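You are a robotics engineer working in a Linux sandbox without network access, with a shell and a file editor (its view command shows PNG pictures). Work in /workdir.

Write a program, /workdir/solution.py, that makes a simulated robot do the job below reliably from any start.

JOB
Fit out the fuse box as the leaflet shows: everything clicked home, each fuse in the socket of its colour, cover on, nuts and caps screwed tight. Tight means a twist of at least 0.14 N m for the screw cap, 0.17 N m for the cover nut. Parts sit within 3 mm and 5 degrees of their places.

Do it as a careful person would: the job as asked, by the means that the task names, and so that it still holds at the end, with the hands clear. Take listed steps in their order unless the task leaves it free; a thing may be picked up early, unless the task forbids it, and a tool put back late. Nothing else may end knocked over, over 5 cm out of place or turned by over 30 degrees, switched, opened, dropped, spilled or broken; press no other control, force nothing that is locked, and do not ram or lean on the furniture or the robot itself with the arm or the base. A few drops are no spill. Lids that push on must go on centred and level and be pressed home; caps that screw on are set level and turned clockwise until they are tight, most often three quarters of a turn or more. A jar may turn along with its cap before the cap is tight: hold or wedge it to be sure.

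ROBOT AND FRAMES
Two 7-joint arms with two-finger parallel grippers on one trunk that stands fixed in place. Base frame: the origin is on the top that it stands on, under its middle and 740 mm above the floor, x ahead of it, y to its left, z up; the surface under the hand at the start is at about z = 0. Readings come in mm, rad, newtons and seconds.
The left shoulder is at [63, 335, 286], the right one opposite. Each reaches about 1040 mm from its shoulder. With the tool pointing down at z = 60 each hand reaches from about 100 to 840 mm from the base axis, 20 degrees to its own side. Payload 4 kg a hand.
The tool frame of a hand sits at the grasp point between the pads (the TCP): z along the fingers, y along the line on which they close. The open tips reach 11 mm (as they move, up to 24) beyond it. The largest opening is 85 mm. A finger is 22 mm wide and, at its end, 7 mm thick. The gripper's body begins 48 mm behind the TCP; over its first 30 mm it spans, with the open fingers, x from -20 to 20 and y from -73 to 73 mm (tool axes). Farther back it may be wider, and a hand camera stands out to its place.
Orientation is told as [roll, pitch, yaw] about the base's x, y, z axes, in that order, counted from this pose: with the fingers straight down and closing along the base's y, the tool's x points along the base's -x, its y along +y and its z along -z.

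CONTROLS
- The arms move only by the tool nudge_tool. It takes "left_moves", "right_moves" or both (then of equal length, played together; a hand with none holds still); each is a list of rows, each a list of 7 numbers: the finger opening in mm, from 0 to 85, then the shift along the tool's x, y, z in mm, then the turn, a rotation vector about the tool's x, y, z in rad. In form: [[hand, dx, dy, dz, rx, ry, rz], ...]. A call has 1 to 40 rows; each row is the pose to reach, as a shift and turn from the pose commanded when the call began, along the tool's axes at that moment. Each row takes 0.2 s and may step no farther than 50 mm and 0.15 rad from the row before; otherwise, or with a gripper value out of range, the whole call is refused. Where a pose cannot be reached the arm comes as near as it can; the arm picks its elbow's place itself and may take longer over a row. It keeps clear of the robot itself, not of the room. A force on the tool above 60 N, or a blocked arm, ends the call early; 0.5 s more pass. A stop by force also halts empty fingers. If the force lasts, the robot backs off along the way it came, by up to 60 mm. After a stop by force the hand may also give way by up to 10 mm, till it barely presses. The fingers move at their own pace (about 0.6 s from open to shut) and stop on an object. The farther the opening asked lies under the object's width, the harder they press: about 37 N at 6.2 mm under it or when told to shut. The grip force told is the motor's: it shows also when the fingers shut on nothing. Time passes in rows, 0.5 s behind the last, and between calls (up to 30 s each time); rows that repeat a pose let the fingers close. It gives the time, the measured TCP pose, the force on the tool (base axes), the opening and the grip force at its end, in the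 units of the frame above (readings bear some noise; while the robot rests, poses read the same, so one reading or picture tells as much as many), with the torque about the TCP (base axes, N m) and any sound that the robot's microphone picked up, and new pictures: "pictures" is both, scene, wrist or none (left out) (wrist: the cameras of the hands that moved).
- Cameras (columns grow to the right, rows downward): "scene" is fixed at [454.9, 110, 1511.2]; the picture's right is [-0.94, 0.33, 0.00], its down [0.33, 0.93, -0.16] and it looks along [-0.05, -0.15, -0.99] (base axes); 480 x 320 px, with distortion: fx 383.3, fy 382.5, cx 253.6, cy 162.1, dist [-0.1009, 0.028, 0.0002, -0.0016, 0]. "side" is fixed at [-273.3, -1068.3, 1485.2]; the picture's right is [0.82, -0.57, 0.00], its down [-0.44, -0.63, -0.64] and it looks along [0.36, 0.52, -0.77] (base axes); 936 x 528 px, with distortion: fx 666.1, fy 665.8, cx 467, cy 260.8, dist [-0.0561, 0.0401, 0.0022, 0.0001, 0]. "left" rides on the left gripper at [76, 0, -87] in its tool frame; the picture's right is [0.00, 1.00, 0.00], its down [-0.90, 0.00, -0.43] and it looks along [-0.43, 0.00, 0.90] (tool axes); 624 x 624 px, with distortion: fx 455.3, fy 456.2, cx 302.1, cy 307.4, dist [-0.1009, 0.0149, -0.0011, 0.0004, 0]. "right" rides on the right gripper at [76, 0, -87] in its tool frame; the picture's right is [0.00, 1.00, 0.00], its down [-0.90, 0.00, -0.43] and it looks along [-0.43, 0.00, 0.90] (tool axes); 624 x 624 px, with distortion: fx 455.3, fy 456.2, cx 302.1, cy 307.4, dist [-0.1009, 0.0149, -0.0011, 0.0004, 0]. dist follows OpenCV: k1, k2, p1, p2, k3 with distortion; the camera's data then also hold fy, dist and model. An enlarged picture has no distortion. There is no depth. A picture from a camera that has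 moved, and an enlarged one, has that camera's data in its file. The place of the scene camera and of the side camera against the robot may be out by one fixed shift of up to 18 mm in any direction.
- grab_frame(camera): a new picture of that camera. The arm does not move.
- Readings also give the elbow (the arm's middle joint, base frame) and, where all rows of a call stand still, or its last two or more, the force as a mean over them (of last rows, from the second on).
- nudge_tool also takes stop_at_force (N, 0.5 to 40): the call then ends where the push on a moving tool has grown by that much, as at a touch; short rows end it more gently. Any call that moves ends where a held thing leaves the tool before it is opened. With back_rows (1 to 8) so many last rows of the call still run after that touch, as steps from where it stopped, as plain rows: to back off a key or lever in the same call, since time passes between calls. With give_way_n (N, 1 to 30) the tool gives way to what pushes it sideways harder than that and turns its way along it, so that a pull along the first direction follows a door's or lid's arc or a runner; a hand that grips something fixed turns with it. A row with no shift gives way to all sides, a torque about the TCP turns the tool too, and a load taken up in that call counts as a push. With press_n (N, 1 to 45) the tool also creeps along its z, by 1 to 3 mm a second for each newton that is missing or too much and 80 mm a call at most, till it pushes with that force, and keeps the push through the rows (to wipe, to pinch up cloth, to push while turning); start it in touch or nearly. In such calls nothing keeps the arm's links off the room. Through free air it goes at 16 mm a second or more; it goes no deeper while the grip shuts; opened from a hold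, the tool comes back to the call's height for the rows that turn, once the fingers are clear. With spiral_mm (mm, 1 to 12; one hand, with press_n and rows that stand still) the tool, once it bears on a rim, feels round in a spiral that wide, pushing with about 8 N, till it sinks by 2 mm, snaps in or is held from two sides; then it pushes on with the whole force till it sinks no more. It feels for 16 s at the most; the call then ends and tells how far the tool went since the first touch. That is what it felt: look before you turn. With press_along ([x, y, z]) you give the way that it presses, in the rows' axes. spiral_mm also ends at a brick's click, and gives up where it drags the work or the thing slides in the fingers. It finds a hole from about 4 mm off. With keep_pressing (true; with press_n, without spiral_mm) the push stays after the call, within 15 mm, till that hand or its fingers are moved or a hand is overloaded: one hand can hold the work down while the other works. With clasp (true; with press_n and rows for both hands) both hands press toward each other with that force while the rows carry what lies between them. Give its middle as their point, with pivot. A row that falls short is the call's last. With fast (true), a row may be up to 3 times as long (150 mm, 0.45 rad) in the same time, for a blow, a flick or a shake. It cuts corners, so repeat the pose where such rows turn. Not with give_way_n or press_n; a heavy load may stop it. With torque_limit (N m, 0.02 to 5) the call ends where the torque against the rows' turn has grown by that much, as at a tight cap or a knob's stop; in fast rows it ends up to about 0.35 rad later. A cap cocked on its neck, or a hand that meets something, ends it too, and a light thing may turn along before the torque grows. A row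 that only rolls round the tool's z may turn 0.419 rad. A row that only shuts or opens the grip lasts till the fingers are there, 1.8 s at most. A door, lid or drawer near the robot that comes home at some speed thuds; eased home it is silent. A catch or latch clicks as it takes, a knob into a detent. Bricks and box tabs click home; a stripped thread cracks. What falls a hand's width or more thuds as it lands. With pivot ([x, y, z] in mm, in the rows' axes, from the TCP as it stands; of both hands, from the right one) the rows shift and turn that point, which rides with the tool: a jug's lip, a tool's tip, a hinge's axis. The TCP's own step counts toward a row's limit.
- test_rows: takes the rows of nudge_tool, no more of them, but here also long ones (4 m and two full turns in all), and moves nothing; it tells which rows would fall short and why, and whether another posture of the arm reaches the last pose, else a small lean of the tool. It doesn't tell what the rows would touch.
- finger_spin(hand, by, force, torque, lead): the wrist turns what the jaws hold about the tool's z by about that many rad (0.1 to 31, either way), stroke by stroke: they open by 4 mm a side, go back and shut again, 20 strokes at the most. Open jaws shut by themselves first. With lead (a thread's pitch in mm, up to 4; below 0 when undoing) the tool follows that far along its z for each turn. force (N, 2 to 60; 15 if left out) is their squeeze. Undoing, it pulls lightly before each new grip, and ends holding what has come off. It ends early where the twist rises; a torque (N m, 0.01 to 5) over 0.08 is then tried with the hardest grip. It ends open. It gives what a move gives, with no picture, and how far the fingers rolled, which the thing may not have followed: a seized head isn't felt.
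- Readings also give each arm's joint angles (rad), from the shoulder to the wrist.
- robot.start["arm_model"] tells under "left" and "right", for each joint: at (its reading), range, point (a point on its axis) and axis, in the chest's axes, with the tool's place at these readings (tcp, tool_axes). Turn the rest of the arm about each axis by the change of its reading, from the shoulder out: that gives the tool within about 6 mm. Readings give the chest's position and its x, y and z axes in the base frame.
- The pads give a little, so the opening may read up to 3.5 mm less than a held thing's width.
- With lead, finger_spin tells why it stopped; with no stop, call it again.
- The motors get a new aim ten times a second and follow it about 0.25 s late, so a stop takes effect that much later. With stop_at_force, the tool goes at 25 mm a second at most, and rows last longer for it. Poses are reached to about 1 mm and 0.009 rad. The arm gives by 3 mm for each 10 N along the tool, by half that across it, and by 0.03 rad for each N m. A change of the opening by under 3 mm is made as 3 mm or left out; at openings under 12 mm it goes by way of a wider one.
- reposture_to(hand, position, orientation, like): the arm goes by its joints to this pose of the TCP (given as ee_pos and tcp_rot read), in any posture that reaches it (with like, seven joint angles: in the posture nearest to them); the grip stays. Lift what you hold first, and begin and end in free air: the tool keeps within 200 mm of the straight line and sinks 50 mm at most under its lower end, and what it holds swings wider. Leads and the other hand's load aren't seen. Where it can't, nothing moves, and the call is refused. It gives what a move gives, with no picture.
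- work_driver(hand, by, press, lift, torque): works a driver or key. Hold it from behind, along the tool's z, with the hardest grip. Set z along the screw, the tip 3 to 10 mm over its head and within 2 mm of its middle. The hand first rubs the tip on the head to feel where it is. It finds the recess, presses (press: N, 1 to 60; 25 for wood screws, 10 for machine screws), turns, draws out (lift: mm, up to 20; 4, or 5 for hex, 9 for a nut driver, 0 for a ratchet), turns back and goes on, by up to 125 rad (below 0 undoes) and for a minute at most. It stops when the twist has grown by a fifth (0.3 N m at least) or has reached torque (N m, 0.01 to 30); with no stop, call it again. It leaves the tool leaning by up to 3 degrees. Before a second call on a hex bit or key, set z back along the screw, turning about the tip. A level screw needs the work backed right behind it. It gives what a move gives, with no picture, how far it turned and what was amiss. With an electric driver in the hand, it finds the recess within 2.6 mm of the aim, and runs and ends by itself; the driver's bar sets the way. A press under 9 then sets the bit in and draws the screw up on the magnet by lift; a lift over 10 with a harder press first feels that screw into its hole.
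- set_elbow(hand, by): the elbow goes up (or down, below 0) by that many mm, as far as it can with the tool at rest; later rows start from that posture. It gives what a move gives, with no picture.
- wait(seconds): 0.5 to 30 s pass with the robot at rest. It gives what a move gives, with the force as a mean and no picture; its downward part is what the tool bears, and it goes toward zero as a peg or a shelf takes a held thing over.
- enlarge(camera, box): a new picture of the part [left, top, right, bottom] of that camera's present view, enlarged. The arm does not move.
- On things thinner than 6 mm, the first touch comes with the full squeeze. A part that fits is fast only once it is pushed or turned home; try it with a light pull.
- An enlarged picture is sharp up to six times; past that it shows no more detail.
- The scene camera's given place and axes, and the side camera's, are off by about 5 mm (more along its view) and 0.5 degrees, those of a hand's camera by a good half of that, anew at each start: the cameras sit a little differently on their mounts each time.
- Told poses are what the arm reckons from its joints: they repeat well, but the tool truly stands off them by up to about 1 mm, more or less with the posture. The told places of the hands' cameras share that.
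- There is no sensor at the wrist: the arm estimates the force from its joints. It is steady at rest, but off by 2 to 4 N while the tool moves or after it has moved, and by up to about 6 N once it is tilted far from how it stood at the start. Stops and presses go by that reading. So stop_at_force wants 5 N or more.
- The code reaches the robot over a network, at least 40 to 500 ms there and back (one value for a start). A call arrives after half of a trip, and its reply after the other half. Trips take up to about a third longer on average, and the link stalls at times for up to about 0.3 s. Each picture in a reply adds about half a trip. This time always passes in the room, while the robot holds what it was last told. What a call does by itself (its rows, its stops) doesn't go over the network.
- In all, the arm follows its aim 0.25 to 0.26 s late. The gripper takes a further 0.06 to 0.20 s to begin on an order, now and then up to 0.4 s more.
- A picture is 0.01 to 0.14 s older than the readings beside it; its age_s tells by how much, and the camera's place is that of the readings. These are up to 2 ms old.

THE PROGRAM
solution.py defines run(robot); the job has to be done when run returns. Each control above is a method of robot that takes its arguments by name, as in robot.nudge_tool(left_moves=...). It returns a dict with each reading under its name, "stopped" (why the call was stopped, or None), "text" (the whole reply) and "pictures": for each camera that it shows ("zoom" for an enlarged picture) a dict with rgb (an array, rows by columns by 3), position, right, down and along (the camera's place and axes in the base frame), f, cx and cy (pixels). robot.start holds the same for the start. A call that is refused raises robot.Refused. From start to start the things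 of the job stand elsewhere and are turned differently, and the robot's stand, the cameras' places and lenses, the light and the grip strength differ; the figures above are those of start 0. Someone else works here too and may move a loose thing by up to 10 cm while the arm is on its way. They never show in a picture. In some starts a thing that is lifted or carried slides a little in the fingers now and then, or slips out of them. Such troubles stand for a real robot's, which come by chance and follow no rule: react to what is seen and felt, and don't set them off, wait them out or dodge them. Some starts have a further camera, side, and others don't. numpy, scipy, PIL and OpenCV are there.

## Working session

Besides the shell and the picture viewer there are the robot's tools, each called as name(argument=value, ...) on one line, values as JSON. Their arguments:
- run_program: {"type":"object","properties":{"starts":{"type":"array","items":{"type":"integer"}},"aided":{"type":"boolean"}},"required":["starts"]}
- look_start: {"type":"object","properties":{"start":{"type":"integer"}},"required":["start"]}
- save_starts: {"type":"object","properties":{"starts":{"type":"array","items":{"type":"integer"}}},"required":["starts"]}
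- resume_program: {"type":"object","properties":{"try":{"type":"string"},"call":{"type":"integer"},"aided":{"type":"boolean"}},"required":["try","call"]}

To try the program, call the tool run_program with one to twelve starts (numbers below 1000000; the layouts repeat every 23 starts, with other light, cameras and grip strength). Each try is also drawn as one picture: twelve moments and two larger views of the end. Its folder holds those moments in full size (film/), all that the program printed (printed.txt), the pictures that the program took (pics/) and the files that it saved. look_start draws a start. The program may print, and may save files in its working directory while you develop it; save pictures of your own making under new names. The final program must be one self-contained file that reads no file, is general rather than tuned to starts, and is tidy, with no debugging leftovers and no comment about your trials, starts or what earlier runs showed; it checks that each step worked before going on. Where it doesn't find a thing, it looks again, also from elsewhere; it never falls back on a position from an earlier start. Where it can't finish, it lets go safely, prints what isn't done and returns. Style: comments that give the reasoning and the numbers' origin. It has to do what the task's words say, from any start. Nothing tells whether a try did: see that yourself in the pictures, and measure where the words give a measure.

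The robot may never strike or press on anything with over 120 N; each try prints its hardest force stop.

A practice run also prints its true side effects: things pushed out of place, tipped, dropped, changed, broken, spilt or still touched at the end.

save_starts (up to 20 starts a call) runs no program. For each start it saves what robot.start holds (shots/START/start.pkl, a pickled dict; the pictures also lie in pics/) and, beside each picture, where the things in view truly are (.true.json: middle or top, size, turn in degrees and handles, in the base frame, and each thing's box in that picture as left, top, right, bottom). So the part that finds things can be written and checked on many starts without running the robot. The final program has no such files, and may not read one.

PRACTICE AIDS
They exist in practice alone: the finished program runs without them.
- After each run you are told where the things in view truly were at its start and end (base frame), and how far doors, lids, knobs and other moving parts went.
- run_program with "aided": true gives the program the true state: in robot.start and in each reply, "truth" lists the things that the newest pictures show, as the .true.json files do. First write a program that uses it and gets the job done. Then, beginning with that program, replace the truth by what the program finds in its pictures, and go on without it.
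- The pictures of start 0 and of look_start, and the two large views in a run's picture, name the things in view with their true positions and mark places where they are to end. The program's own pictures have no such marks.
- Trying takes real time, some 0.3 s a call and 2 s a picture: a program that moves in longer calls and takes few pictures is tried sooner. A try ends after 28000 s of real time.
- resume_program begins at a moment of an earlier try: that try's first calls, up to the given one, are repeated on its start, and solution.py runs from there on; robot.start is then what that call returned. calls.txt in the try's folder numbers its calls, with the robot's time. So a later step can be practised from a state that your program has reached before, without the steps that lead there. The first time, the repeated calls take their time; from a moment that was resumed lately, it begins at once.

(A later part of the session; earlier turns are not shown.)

View /workdir/tmp/m.png

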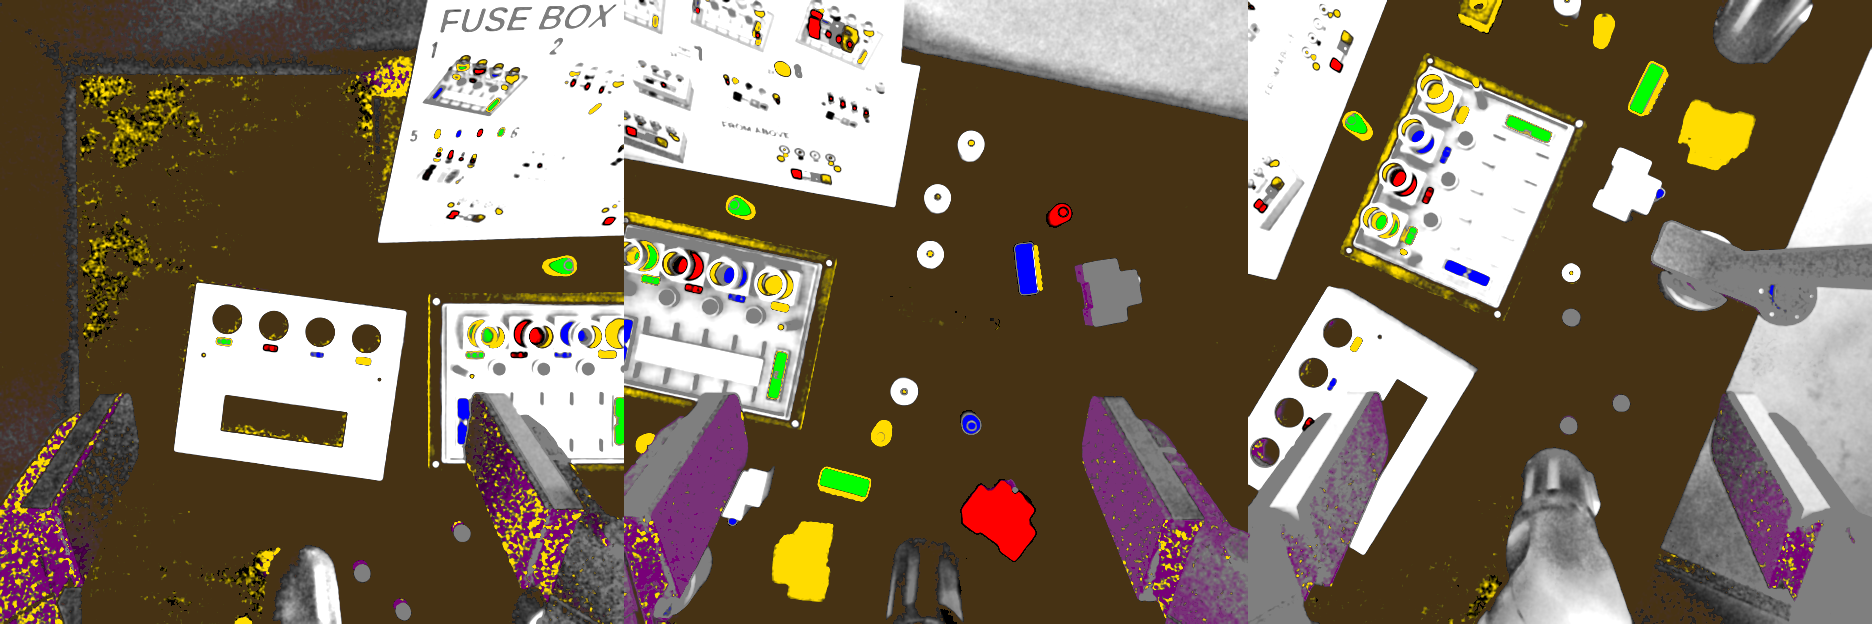

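```bash
cd /workdir/runs; for r in 008 009 010 011 012; do echo == $r; grep -n -E "left the tool|thud|op [0-9.]+ 0\.[0-9] " ${r}_start0/printed.txt | grep -v -E "op (8[0-9]|[2-7][0-9])\.[0-9] 0\.0 " | cut -c1-230 | head -8; done; echo; tail -30 012_start0/printed.txt | cut -c1-330
```

```text
== 008
1:3.4/3 rep r [427.0, -395.2, 337.4] [0.003, 0.0, 0.602] F [-1.2, 0.3, -0.3] op 85.2 0.1 sw 1  
3:7.4/7 move n=9 dq=1.46 r [379.8, -479.9, 299.4] [-0.004, 0.005, 2.698] F [-1.6, -0.2, 1.6] op 85.2 0.1 sw 37  
5:10.8/11 move n=5 dq=0.13 l [367.1, -3.0, 289.1] [0.007, 0.448, 1.58] F [0.3, -1.1, -1.7] op 85.2 0.1 sw 1  
6:13.1/15 move n=4 dq=0.50 l [369.6, 141.1, 224.4] [-0.012, 1.044, 1.553] F [1.5, -1.2, -0.1] op 85.2 0.1 sw -15  
8:20.7/25 move n=3 dq=0.57 l [337.5, -34.6, 259.2] [-0.003, 0.436, 3.136] F [-1.2, -1.6, -0.5] op 85.2 0.1 sw 10  
9:22.9/28 move n=4 dq=0.21 l [423.2, -85.7, 279.3] [-0.002, 0.047, 2.398] F [-2.9, -2.6, -0.8] op 85.2 0.1 sw -9  
11:28.9/36 move n=8 dq=0.45 l [356.6, -8.0, 161.0] [-0.009, 0.642, 3.133] F [-1.5, -2.0, -0.9] op 85.2 0.1 sw 11  
16:39.3/48 move n=18 dq=1.85 l [310.6, 325.6, 310.2] [0.576, -0.041, 2.644] F [0.5, -2.1, -0.7] op 85.2 0.1 sw -38 stopped in row 15 (left hand): the arm was blocked; the commanded pose is now the measured one {'the left upper arm
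== 009
1:3.6/3 rep r [379.8, -479.9, 300.2] [0.002, -0.002, 0.801] F [-1.0, 0.8, 0.6] op 85.2 0.1 sw 1  
3:11.8/10 rep l [128.7, 8.2, 170.2] [0.0, 0.0, 1.567] F [1.8, -2.1, 0.0] op 85.2 0.1 sw -2  
42:39.6/50 rep l [330.0, 100.2, 250.1] [0.0, 0.005, 2.003] F [-0.1, -2.2, -0.1] op 35.5 0.1 sw -2  
43:42.3/52 rep l [379.7, 330.5, 300.4] [0.002, 0.0, 2.5] F [0.9, -3.2, 0.2] op 35.5 0.2 sw -1  
47:60.0/67 line r [207.5, -57.9, 148.9] [0.002, 0.787, -1.272] F [-0.2, 0.3, 1.0] op 81.9 0.1 sw 39  {'right hand out of reach, approached as far as the arm can': 'row 1 (row 1: joint 4 at its end (1 is at the shoulder); short by 
48:61.9/69 line r [208.6, -58.4, 142.6] [-0.007, 0.782, -1.278] F [-0.4, -0.8, 1.9] op 81.9 0.1 sw 45  {'right hand out of reach, approached as far as the arm can': 'row 1 (row 1: joint 4 at its end (1 is at the shoulder); short b
55:74.9/86 open r [201.6, -38.6, 38.3] [0.004, -0.791, -1.279] F [-4.9, -1.0, 2.8] op 80.4 0.1 sw 3  
56:76.1/88 line r [200.7, -37.1, 121.3] [0.002, -0.777, -1.267] F [-3.4, -1.1, 1.7] op 80.1 0.1 sw 4  
== 010
1:3.6/3 rep r [380.2, -480.4, 300.2] [0.002, -0.002, 0.798] F [-1.0, 0.5, 0.2] op 85.2 0.1 sw 1  
4:12.8/13 line l [207.1, -59.0, 47.5] [0.002, -0.794, 1.868] F [2.3, -2.9, 0.4] op 82.5 0.1 sw -1  
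5:13.9/14 line l [207.3, -59.4, 20.8] [-0.002, -0.78, 1.869] F [5.1, -2.0, 1.4] op 82.5 0.1 sw -1  
14:39.2/48 rep l [200.0, -70.7, 169.6] [-0.002, 0.001, -2.271] F [0.7, -0.5, 0.1] op 81.9 0.1 sw -22  
15:40.5/51 line l [199.6, -69.2, 58.5] [0.0, 0.0, -2.276] F [0.4, -2.8, 0.7] op 32.0 0.1 sw -23  
29:70.7/88 line l [324.3, -139.5, 154.7] [-0.002, -0.002, 3.142] F [0.1, -1.6, 0.8] op 24.5 0.1 sw -1  {'stops so far': '1, the hardest at 60 N'}
30:76.3/92 rep l [379.9, 300.5, 300.0] [0.004, -0.002, 2.501] F [0.4, -2.0, -0.6] op 24.5 0.1 sw -1  {'stops so far': '1, the hardest at 60 N'}
46:110.4/140 line r [324.7, 22.6, 184.0] [0.002, 0.0, -1.571] F [-0.6, 0.0, 0.6] op 55.3 0.1 sw 2  {'stops so far': '1, the hardest at 60 N'}
== 011
1:3.5/3 rep r [379.7, -479.9, 299.8] [0.0, 0.002, 0.801] F [-1.0, 0.4, 0.2] op 85.2 0.1 sw 1  
3:12.7/11 line l [207.0, -59.4, 47.0] [0.0, -0.786, 1.868] F [2.0, -2.8, 0.2] op 82.5 0.1 sw -2  
4:13.9/12 line l [207.4, -58.8, 21.6] [0.0, -0.784, 1.866] F [4.2, -2.2, 1.5] op 82.5 0.1 sw -2  
11:31.6/34 line l [208.3, -58.4, 161.7] [-0.002, 0.784, 0.866] F [2.4, -2.2, -0.2] op 82.5 0.1 sw -3  
13:41.6/41 rep l [141.2, -36.0, 169.9] [0.0, -0.004, 2.438] F [-1.9, -3.0, 0.0] op 82.5 0.1 sw -1  
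14:43.4/44 line l [141.1, -35.9, 57.7] [0.002, 0.005, 2.438] F [-0.9, -3.4, -0.3] op 32.0 0.1 sw -1  
17:47.0/50 line l [141.0, -35.5, 123.1] [-0.003, 0.002, 2.437] F [-0.3, -1.1, -0.1] op 0.0 29.2 sw -1 stopped in row 3 (left hand): the held thing left the tool; the commanded pose is now the measured one {'stopped in row 3 (left 
27:62.5/69 open l [324.8, -138.0, 38.9] [0.002, 0.002, 3.142] F [-0.1, -2.1, -1.8] op 22.8 0.1 sw -1  
== 012
1:6.4/4 rep l [380.2, 299.9, 300.3] [-0.001, -0.003, 2.497] F [1.4, -3.5, 0.6] op 85.2 0.1 sw -1  
3:18.9/16 rep r [504.3, -516.1, 161.7] [0.0, -0.054, -1.222] F [-1.3, -0.4, 1.1] op 85.2 0.1 sw 21  
7:32.0/29 rep r [219.7, -435.9, 159.4] [0.0, -0.455, 1.743] F [1.3, 0.2, 1.0] op 85.2 0.1 sw 0  
9:44.6/41 rep r [379.9, -480.0, 300.5] [0.002, 0.005, 0.804] F [-0.4, 0.6, 0.8] op 85.2 0.1 sw 1  
12:54.2/49 rep l [211.8, -11.9, 143.6] [0.0, -0.059, -1.745] F [0.0, -2.0, 1.7] op 85.2 0.1 sw -1  

6.4/4 rep l [380.2, 299.9, 300.3] [-0.001, -0.003, 2.497] F [1.4, -3.5, 0.6] op 85.2 0.1 sw -1  
13.9/11 rep r [451.9, -372.0, 133.2] [0.007, -0.756, -1.225] F [-2.9, -1.2, 2.0] op 85.2 0.0 sw 0  
18.9/16 rep r [504.3, -516.1, 161.7] [0.0, -0.054, -1.222] F [-1.3, -0.4, 1.1] op 85.2 0.1 sw 21  
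skip cap_lo
20.8/18 rep r [482.4, -348.1, 153.9] [-0.005, -0.058, -0.522] F [-1.5, -0.9, 0.9] op 85.2 0.0 sw 21  
25.9/23 rep r [499.3, -371.9, 131.2] [0.002, -0.66, 0.332] F [0.0, -0.5, 1.3] op 85.2 0.0 sw 1  
32.0/29 rep r [219.7, -435.9, 159.4] [0.0, -0.455, 1.743] F [1.3, 0.2, 1.0] op 85.2 0.1 sw 0  
36.6/34 rep r [353.4, -346.5, 131.0] [0.0, -0.656, -1.656] F [-3.3, 0.3, 2.1] op 85.2 0.0 sw 2  
44.6/41 rep r [379.9, -480.0, 300.5] [0.002, 0.005, 0.804] F [-0.4, 0.6, 0.8] op 85.2 0.1 sw 1  
skip grom_lo
skip nut_lo
54.2/49 rep l [211.8, -11.9, 143.6] [0.0, -0.059, -1.745] F [0.0, -2.0, 1.7] op 85.2 0.1 sw -1  
skip wide
```

```bash
cd /workdir/runs; sed -n 1,75p 011_start0/printed.txt | cut -c1-200; echo; grep -n -B4 -A3 "op 0.0\| 0\.2 sw" 010_start0/printed.txt | cut -c1-170 | head -50
```

```text
3.5/3 rep r [379.7, -479.9, 299.8] [0.0, 0.002, 0.801] F [-1.0, 0.4, 0.2] op 85.2 0.1 sw 1  
11.5/8 rep l [207.4, -58.7, 169.7] [-0.002, -0.784, 1.867] F [2.4, -3.1, 0.3] op 85.2 0.0 sw -1  
12.7/11 line l [207.0, -59.4, 47.0] [0.0, -0.786, 1.868] F [2.0, -2.8, 0.2] op 82.5 0.1 sw -2  
13.9/12 line l [207.4, -58.8, 21.6] [0.0, -0.784, 1.866] F [4.2, -2.2, 1.5] op 82.5 0.1 sw -2  
15.4/15 close l [207.6, -58.9, 24.4] [0.0, -0.782, 1.865] F [3.0, -2.9, 5.5] op 0.0 21.1 sw -2  
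16.9/18 line l [208.0, -59.3, 168.4] [0.0, -0.784, 1.865] F [1.1, -0.8, -0.7] op 0.0 20.7 sw -2  
24.7/25 rep l [209.7, -58.4, 170.0] [0.0, 0.785, 0.865] F [2.3, -2.4, -0.7] op 0.0 21.2 sw -3  
26.4/27 line l [209.2, -58.6, 31.4] [0.002, 0.785, 0.865] F [1.0, -1.8, 0.6] op 0.0 21.4 sw -7  
28.3/29 line l [209.6, -58.9, 24.5] [0.002, 0.785, 0.874] F [-0.9, -3.4, 2.5] op 0.0 20.9 sw -7 stopped in row 6 (left hand): the force on the tool changed by as much as was asked; the commanded pose 
29.9/31 open l [210.0, -58.8, 24.7] [0.002, 0.787, 0.874] F [0.5, -2.0, 1.2] op 82.5 0.0 sw -7  
31.6/34 line l [208.3, -58.4, 161.7] [-0.002, 0.784, 0.866] F [2.4, -2.2, -0.2] op 82.5 0.1 sw -3  
{'name': 'earth bar', 'centre': [141.0, -36.0, 7.0], 'size': [14.0, 64.0, 27.0], 'yaw': -55.0, 'tilt': 90, 'foot_top_z': [0.0, 14.0]}
41.6/41 rep l [141.2, -36.0, 169.9] [0.0, -0.004, 2.438] F [-1.9, -3.0, 0.0] op 82.5 0.1 sw -1  
43.4/44 line l [141.1, -35.9, 57.7] [0.002, 0.005, 2.438] F [-0.9, -3.4, -0.3] op 32.0 0.1 sw -1  
44.5/45 line l [141.0, -36.4, 37.0] [-0.003, 0.0, 2.437] F [-1.8, -1.5, 7.3] op 32.5 0.0 sw -1  
45.8/47 close l [141.4, -37.8, 37.7] [-0.002, 0.002, 2.437] F [-1.6, -2.8, 8.5] op 0.0 27.4 sw -1  
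47.0/50 line l [141.0, -35.5, 123.1] [-0.003, 0.002, 2.437] F [-0.3, -1.1, -0.1] op 0.0 29.2 sw -1 stopped in row 3 (left hand): the held thing left the tool; the commanded pose is now the measured on
49.6/53 rep l [324.6, -137.6, 169.8] [-0.004, 0.002, 3.142] F [-1.6, -2.0, -0.1] op 0.0 29.3 sw -1  
50.9/54 line l [324.6, -139.3, 73.4] [0.002, -0.003, 3.14] F [0.7, -2.0, 0.6] op 0.0 30.1 sw -2  
51.7/56 line l [323.8, -138.0, 63.2] [0.002, -0.003, 3.14] F [0.4, -1.2, 1.8] op 0.0 29.7 sw -2  
  goal [ 324.5  -138.1    49.16]
53.7/58 touch l [324.6, -138.1, 46.5] [0.004, 0.003, 3.142] F [-0.9, -2.4, 2.5] op 0.0 29.6 sw -1  
55.2/60 press {'press_n': 8} l [324.7, -138.0, 39.6] [0.004, 0.003, 3.14] F [-1.8, -0.4, 3.9] op 0.0 30.0 sw -1  
56.7/61 press {'press_n': 14} l [324.7, -138.0, 39.6] [0.005, 0.005, 3.142] F [-3.9, 3.4, 15.3] op 0.0 29.2 sw -1  
58.1/63 press {'press_n': 20} l [324.7, -138.0, 39.6] [0.005, 0.005, 3.142] F [-4.9, 5.2, 20.7] op 0.0 29.7 sw -1  
59.6/64 press {'press_n': 30} l [324.7, -138.0, 39.6] [0.005, 0.005, 3.142] F [-6.7, 8.6, 29.9] op 0.0 30.4 sw -1  
62.5/69 open l [324.8, -138.0, 38.9] [0.002, 0.002, 3.142] F [-0.1, -2.1, -1.8] op 22.8 0.1 sw -1  
64.3/71 line l [324.7, -138.4, 155.7] [-0.002, 0.007, -3.141] F [0.0, 0.2, 0.1] op 24.5 0.1 sw -1  
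72.3/77 rep l [390.2, 267.0, 260.2] [0.005, 0.002, 1.576] F [-0.7, -2.9, -0.3] op 24.5 0.1 sw -1  
73.4/80 line l [390.2, 267.0, 199.6] [0.007, 0.002, 1.576] F [2.2, -3.2, 1.1] op 24.5 0.1 sw -2  
74.5/82 line l [390.7, 267.3, 120.0] [0.007, 0.0, 1.574] F [1.1, -1.9, -0.2] op 24.5 0.1 sw -2  
{'name': 'fuse box cover', 'centre': [380.0, 267.0, 35.0], 'size': [261.0, 211.0, 70.0], 'yaw': -90.0, 'tilt': 0, 'foot_top_z': [0.0, 70.0]}
76.3/83 rep l [389.7, 266.9, 200.6] [-0.002, 0.004, 1.574] F [0.3, -1.8, -0.5] op 24.5 0.0 sw -2  
77.6/86 line l [389.6, 267.5, 103.2] [0.003, -0.007, 1.566] F [-0.1, -2.1, 0.1] op 32.5 0.1 sw -1  
78.8/87 line l [390.3, 267.2, 80.3] [0.003, 0.002, 1.574] F [0.2, -1.8, 1.2] op 32.5 0.1 sw -2  
80.1/89 close l [390.4, 267.2, 79.9] [0.003, 0.002, 1.573] F [-0.4, -2.1, 0.9] op 13.9 36.9 sw -2  
81.5/93 line l [388.7, 266.9, 200.3] [-0.002, 0.003, 1.576] F [-0.4, -1.0, -2.9] op 13.9 36.8 sw -2  
84.4/96 rep l [384.7, -35.4, 200.0] [-0.004, 0.001, 1.567] F [0.2, -1.0, -1.9] op 13.9 36.8 sw -3  
85.2/98 line l [383.9, -34.4, 181.0] [0.003, 0.0, 1.576] F [-0.5, -3.8, -2.4] op 13.9 36.8 sw -3  
86.1/100 line l [384.4, -35.1, 171.3] [0.003, 0.0, 1.567] F [-0.8, -2.3, -0.5] op 13.9 37.2 sw -3  
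  goal [384.5  -35.1   95.16]
92.7/109 touch l [385.2, -35.0, 96.7] [0.003, 0.002, 1.567] F [0.5, -1.7, -3.4] op 13.9 36.4 sw -3 stopped in row 27 (left hand): the force on the tool changed by as much as was asked; the commanded p
94.1/112 press {'press_n': 10} l [385.5, -35.2, 96.6] [0.002, 0.002, 1.569] F [-2.1, 1.1, 7.8] op 13.9 37.1 sw -3  
95.6/114 press {'press_n': 20} l [385.5, -35.2, 96.6] [0.002, 0.002, 1.569] F [-4.5, 3.7, 17.1] op 13.9 36.7 sw -3  
97.1/116 press {'press_n': 30} l [385.5, -35.2, 96.6] [0.0, 0.002, 1.569] F [-6.3, 6.1, 26.8] op 13.9 36.6 sw -3  
99.8/120 open l [385.5, -35.2, 96.7] [0.004, 0.0, 1.567] F [1.7, -2.2, 0.3] op 24.5 0.0 sw -3  
101.0/123 line l [383.9, -35.7, 203.2] [-0.005, 0.003, 1.578] F [-0.2, -0.9, 0.2] op 24.5 0.1 sw -3  
[{'name': 'fuse box cover', 'centre': [376.0, -36.0, 52.0], 'size': [261.0, 211.0, 70.0], 'yaw': -90.0, 'tilt': 0, 'foot_top_z': [17.0, 87.0]}]
107.3/128 rep l [198.6, 16.2, 200.3] [0.004, 0.002, 3.14] F [0.1, -1.7, -0.5] op 24.5 0.1 sw -1  
108.8/130 line l [198.9, 17.3, 51.2] [-0.003, -0.002, 3.14] F [-1.1, -1.5, 0.6] op 42.3 0.0 sw -1  
110.0/131 line l [199.0, 15.4, 27.1] [-0.002, 0.0, 3.14] F [-1.2, -1.2, 0.1] op 42.3 0.1 sw -1  
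111.1/133 close l [199.2, 15.8, 27.0] [-0.002, 0.0, -3.136] F [-0.6, -1.8, 0.6] op 24.8 36.6 sw -1  
112.7/136 line l [198.9, 14.9, 200.5] [0.005, -0.004, 3.138] F [-1.4, -3.1, -0.1] op 24.8 36.9 sw -1  
{'bottle fuse', 'staircase timer', 'cable grommet', 'bell transformer', 'neutral bar', 'earth-leakage breaker', 'main switch', 'fuse box cover', 'earth bar', 'screw cap'}
118.1 rep [393.1, 74.5, 185.8] q7 -2.69 yaw -1.091 F [-0.1, -2.3, 0.0] T [0.34, 0.27, -0.03] op 24.8 37.0 sw -1  
119.2/144 line l [391.7, 75.8, 125.2] [0.004, 0.0, -1.091] F [-0.7, -1.2, 0.1] op 24.8 36.8 sw -0  
120.5/146 line l [392.9, 74.6, 116.5] [0.002, 0.0, -1.091] F [-0.9, -0.7, -0.4] op 24.8 36.8 sw -0  
122.7/149 touch l [392.9, 75.3, 101.9] [0.002, 0.0, -1.091] F [-2.3, -1.9, 0.7] op 24.5 37.1 sw -0 stopped in row 7 (left hand): the force on the tool changed by as much as was asked; the commanded po
123.9/151 press l [392.8, 75.2, 101.9] [0.004, 0.0, -1.091] F [-2.7, 0.3, 4.8] op 24.5 36.8 sw -0  
127.0 roll [392.9, 75.1, 101.6] q7 -1.58 yaw -2.442 F [0.1, -2.3, 0.7] T [0.42, 0.1, 0.08] op 24.5 36.7 sw -11 stopped in row 4 (left hand): the torque grew by the amount asked; the commanded pose is 
128.3  fine [392.9, 75.1, 101.6] q7 -1.53 yaw -2.505 F [1.1, -2.3, 0.7] T [0.6, 0.36, 0.02] op 24.5 36.9 sw -12  
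129.1  fine [392.9, 75.1, 101.6] q7 -1.49 yaw -2.559 F [0.8, -1.8, 1.4] T [0.35, 0.32, -0.02] op 24.5 37.1 sw -12  
130.0  fine [392.9, 75.1, 101.5] q7 -1.44 yaw -2.623 F [-0.7, -2.0, 0.4] T [0.41, 0.09, 0.02] op 24.5 36.3 sw -13  
130.9  fine [392.9, 75.1, 101.5] q7 -1.40 yaw -2.677 F [-0.5, -2.2, -0.6] T [0.3, 0.13, 0.21] op 24.5 36.7 sw -13  
131.8  fine [392.9, 75.1, 101.5] q7 -1.34 yaw -2.742 F [-1.4, -1.2, 0.8] T [0.36, -0.09, 0.12] op 24.5 37.1 sw -14  
132.6  fine [392.9, 75.0, 101.5] q7 -1.30 yaw -2.799 F [-0.7, -2.0, -1.1] T [0.26, 0.01, 0.03] op 24.5 36.7 sw -14  
133.5  fine [392.9, 75.0, 101.5] q7 -1.25 yaw -2.862 F [0.0, -1.6, 1.1] T [0.3, 0.2, -0.06] op 24.5 37.0 sw -15  
134.6  fine [392.9, 75.1, 101.5] q7 -1.19 yaw -2.923 F [0.0, -1.0, 2.1] T [0.15, 0.18, -0.24] op 24.5 36.8 sw -15  
135.4  fine [392.9, 75.1, 101.5] q7 -1.15 yaw -2.981 F [0.0, -1.6, 2.1] T [0.18, -0.13, -0.09] op 24.5 36.3 sw -16  
136.3  fine [392.9, 75.0, 101.5] q7 -1.10 yaw -3.042 F [0.1, -1.7, 1.6] T [0.26, 0.03, -0.08] op 24.5 36.6 sw -16  
137.2  fine [392.9, 75.0, 101.5] q7 -1.05 yaw -3.1 F [-1.8, -1.3, 0.9] T [0.27, -0.28, -0.04] op 24.5 37.0 sw -17  
138.1  fine [392.9, 75.0, 101.4] q7 -1.01 yaw 3.126 F [-1.2, -1.5, 0.6] T [0.19, -0.2, -0.16] op 24.5 36.3 sw -17  
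138.9  fine [392.9, 75.0, 101.4] q7 -0.96 yaw 3.063 F [-2.5, -2.7, 1.4] T [0.28, -0.33, 0.02] op 24.5 36.7 sw -18  
139.8  fine [392.9, 75.0, 101.4] q7 -0.91 yaw 2.998 F [-2.5, -2.3, 1.5] T [0.47, -0.23, 0.05] op 24.5 36.7 sw -18  
140.9/178 open l [392.8, 75.0, 101.4] [-0.003, 0.0, 2.998] F [-2.6, -2.6, 1.2] op 40.5 0.1 sw -18  

13-32.8/43 line l [209.1, -58.1, 161.9] [-0.002, 0.784, 0.866] F [1.8, -3.2, 0.7] op 81.9 0.0 sw -3  
14-39.2/48 rep l [200.0, -70.7, 169.6] [-0.002, 0.001, -2.271] F [0.7, -0.5, 0.1] op 81.9 0.1 sw -22  
15-40.5/51 line l [199.6, -69.2, 58.5] [0.0, 0.0, -2.276] F [0.4, -2.8, 0.7] op 32.0 0.1 sw -23  
16-42.2/53 line l [200.9, -69.8, 49.8] [0.002, 0.002, -2.278] F [-2.0, 7.9, 40.7] op 31.6 11.7 sw -23  
17:43.7/56 close l [200.8, -75.5, 50.5] [0.007, -0.003, -2.281] F [-1.2, -2.5, 2.0] op 0.0 29.7 sw -23 stopped in row 1 (left hand): the force on the tool passed its limi
18:45.1/58 line l [200.0, -69.5, 170.3] [0.004, 0.002, -2.272] F [1.2, -3.0, 0.2] op 0.0 29.8 sw -23  {'stops so far': '1, the hardest at 60 N'}
19:55.6/68 rep l [324.6, -137.7, 169.8] [0.003, -0.005, 3.14] F [-2.3, -2.4, 0.1] op 0.0 29.7 sw -1  {'stops so far': '1, the hardest at 60 N'}
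20:56.9/70 line l [325.4, -138.4, 73.8] [-0.005, 0.005, 3.14] F [-0.8, -2.1, 0.9] op 0.0 30.4 sw -1  {'stops so far': '1, the hardest at 60 N'}
21:57.8/72 line l [323.9, -137.6, 62.5] [0.005, 0.002, -3.135] F [0.8, 0.6, 0.9] op 0.0 30.1 sw -1  {'stops so far': '1, the hardest at 60 N'}
22-  goal [ 324.5  -138.1    49.16]
23:59.7/74 touch l [324.6, -138.3, 46.6] [-0.007, -0.004, 3.14] F [0.4, -2.2, 1.4] op 0.0 29.9 sw -1  {'stops so far': '1, the hardest at 60 N'}
24:61.2/76 press {'press_n': 8} l [324.8, -138.5, 39.9] [-0.005, 0.0, 3.14] F [2.6, -0.6, 2.9] op 0.0 30.1 sw -1  {'stops so far': '1, the hardest at 60 N'}
25:62.7/77 press {'press_n': 14} l [324.9, -138.4, 39.9] [-0.004, 0.0, 3.14] F [-0.4, 3.8, 13.5] op 0.0 29.4 sw -1  {'stops so far': '1, the hardest at 60 N'}
26:64.2/79 press {'press_n': 20} l [324.8, -138.4, 39.9] [-0.002, 0.0, 3.14] F [-1.3, 5.8, 18.9] op 0.0 29.3 sw -1  {'stops so far': '1, the hardest at 60 N'}
27:65.6/81 press {'press_n': 30} l [324.8, -138.4, 39.8] [0.002, 0.0, 3.14] F [-3.4, 9.5, 29.0] op 0.0 29.3 sw -1  {'stops so far': '1, the hardest at 60 N'}
28-68.8/85 open l [324.6, -137.9, 39.3] [0.005, -0.002, 3.142] F [0.6, 0.2, -1.0] op 22.8 0.0 sw -1  {'stops so far': '1, the hardest at 60 N'}
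29-70.7/88 line l [324.3, -139.5, 154.7] [-0.002, -0.002, 3.142] F [0.1, -1.6, 0.8] op 24.5 0.1 sw -1  {'stops so far': '1, the hardest at 60 N'}
30-76.3/92 rep l [379.9, 300.5, 300.0] [0.004, -0.002, 2.501] F [0.4, -2.0, -0.6] op 24.5 0.1 sw -1  {'stops so far': '1, the hardest at 60 N'}
--
43-105.4/132 press {'press_n': 30} r [324.9, 23.9, 92.5] [0.002, 0.0, -1.573] F [-4.4, -5.3, 28.4] op 44.9 36.9 sw 2  {'stops so far': '1, the hardest at 60 N'}
44-106.9/134 press {'press_n': 40} r [324.8, 24.5, 88.0] [0.003, 0.005, -1.571] F [-5.0, -4.8, 32.8] op 44.9 36.5 sw 2  {'stops so far': '1, the hardest at 60 N'}
45-109.1/138 open r [324.7, 24.5, 87.9] [0.003, 0.005, -1.571] F [-0.7, -0.2, 1.7] op 55.3 0.0 sw 2  {'stops so far': '1, the hardest at 60 N'}
46-110.4/140 line r [324.7, 22.6, 184.0] [0.002, 0.0, -1.571] F [-0.6, 0.0, 0.6] op 55.3 0.1 sw 2  {'stops so far': '1, the hardest at 60 N'}
47:114.1/144 rep r [340.3, -336.3, 200.3] [0.002, -0.002, -1.571] F [-0.9, 0.4, 0.8] op 55.3 0.2 sw 1  {'stops so far': '1, the hardest at 60 N'}
48-115.4/146 line r [340.4, -335.6, 84.7] [-0.002, -0.002, -1.57] F [-1.6, -0.2, 0.2] op 39.3 0.0 sw 0  {'stops so far': '1, the hardest at 60 N'}
49-116.7/148 line r [341.6, -335.6, 60.0] [0.0, 0.007, -1.571] F [-0.1, -0.3, 1.1] op 39.3 0.0 sw 1  {'stops so far': '1, the hardest at 60 N'}
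50-117.8/150 close r [341.6, -335.8, 60.0] [0.002, 0.007, -1.571] F [0.0, -0.6, 1.3] op 20.7 36.7 sw 1  {'stops so far': '1, the hardest at 60 N'}
51:119.1/154 line r [340.8, -336.1, 173.8] [0.0, 0.002, -1.571] F [-1.0, 0.3, 0.9] op 0.0 26.1 sw 1 stopped in row 4 (right hand): the held thing left the tool; the comma
52:122.3/157 rep r [440.3, -5.6, 199.6] [-0.002, -0.002, -1.571] F [-0.4, 0.3, 1.0] op 0.0 26.9 sw 3  {'stops so far': '1, the hardest at 60 N'}
53:123.3/158 line r [441.1, -6.8, 150.3] [-0.002, 0.0, -1.571] F [0.1, 0.3, 1.8] op 0.0 27.0 sw 2  {'stops so far': '1, the hardest at 60 N'}
54:124.2/162 line r [440.0, -5.4, 140.1] [0.0, 0.0, -1.571] F [-0.8, 0.2, 2.5] op 0.0 27.5 sw 2  {'stops so far': '1, the hardest at 60 N'}
55-  goal [440.5   -6.1   97.99]
56:128.2/166 touch r [440.8, -6.2, 94.3] [-0.002, 0.0, -1.571] F [-1.1, -0.1, 1.1] op 0.0 27.1 sw 2  {'stops so far': '1, the hardest at 60 N'}
57:129.7/167 press {'press_n': 20} r [440.8, -6.0, 82.4] [0.002, 0.003, -1.571] F [-4.5, -3.2, 14.6] op 0.0 26.7 sw 3  {'stops so far': '1, the hardest at 60 N'}
58-136.1/176 open r [441.1, -6.0, 83.9] [0.0, 0.007, -1.571] F [-1.1, -0.6, 3.8] op 10.9 0.0 sw 3  {'stops so far': '1, the hardest at 60 N'}
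59-137.7/179 line r [445.9, -1.1, 93.9] [-0.019, -0.005, -1.576] F [1.5, 3.6, 15.4] op 33.2 2.2 sw 4 stopped in row 3 (right hand): the arm was blocked (hand on something
60-140.9/183 rep r [379.5, -399.9, 250.2] [0.0, 0.0, -2.499] F [-0.8, -0.3, 2.4] op 31.3 0.1 sw 1  {'stops so far': '2, the hardest at 60 N'}
61-144.1/185 rep l [390.2, 267.5, 199.9] [0.0, -0.002, 1.571] F [-0.8, -1.6, 0.5] op 24.5 0.0 sw -2  {'stops so far': '2, the hardest at 60 N'}
62:145.4/188 line l [389.6, 266.1, 103.8] [0.002, -0.002, 1.571] F [-0.1, -1.6, 0.0] op 32.5 0.2 sw -2  {'stops so far': '2, the hardest at 60 N'}
63-146.6/190 line l [390.4, 266.8, 79.4] [0.0, -0.002, 1.571] F [-1.1, 0.1, 3.4] op 32.5 0.0 sw -2  {'stops so far': '2, the hardest at 60 N'}
64:147.7/192 close l [389.7, 267.2, 79.2] [0.003, 0.005, 1.571] F [-0.2, 0.5, 2.3] op 0.0 26.7 sw -2  {'stops so far': '2, the hardest at 60 N'}
65:149.1/195 line l [389.8, 266.4, 201.1] [-0.009, 0.002, 1.571] F [-0.1, -1.5, -0.6] op 0.0 26.5 sw -2  {'stops so far': '2, the hardest at 60 N'}
66:152.0/198 rep l [384.2, -35.1, 199.7] [-0.002, 0.002, 1.573] F [0.0, -1.1, -0.6] op 0.0 26.8 sw -2  {'stops so far': '2, the hardest at 60 N'}
67:152.8/199 line l [384.5, -34.8, 181.3] [0.0, 0.0, 1.573] F [0.5, -1.5, 0.1] op 0.0 26.7 sw -2  {'stops so far': '2, the hardest at 60 N'}
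68:153.7/202 line l [384.6, -35.0, 171.4] [0.0, 0.0, 1.564] F [-0.9, -2.9, 2.5] op 0.0 26.7 sw -2  {'stops so far': '2, the hardest at 60 N'}
69-  goal [384.5  -35.1   95.16]
70:159.9/208 touch l [384.7, -35.4, 91.9] [0.002, 0.0, 1.572] F [0.0, -1.7, -1.3] op 0.0 26.5 sw -3  {'stops so far': '2, the hardest at 60 N'}
71:161.4/210 press {'press_n': 10} l [384.5, -35.6, 73.6] [0.002, 0.0, 1.572] F [-0.3, -2.2, 1.5] op 0.0 27.3 sw -3  {'stops so far': '2, the hardest at 60 N'}
72:162.9/212 press {'press_n': 20} l [383.8, -35.4, 54.3] [0.002, 0.0, 1.572] F [0.1, -2.9, 0.5] op 0.0 27.3 sw -3  {'stops so far': '2, the hardest at 60 N'}
73:164.3/214 press {'press_n': 30} l [384.7, -35.2, 46.4] [-0.002, 0.0, 1.573] F [-5.6, 3.4, 28.4] op 0.0 26.7 sw -3  {'stops so far': '2, the hardest at 60 N'}
```

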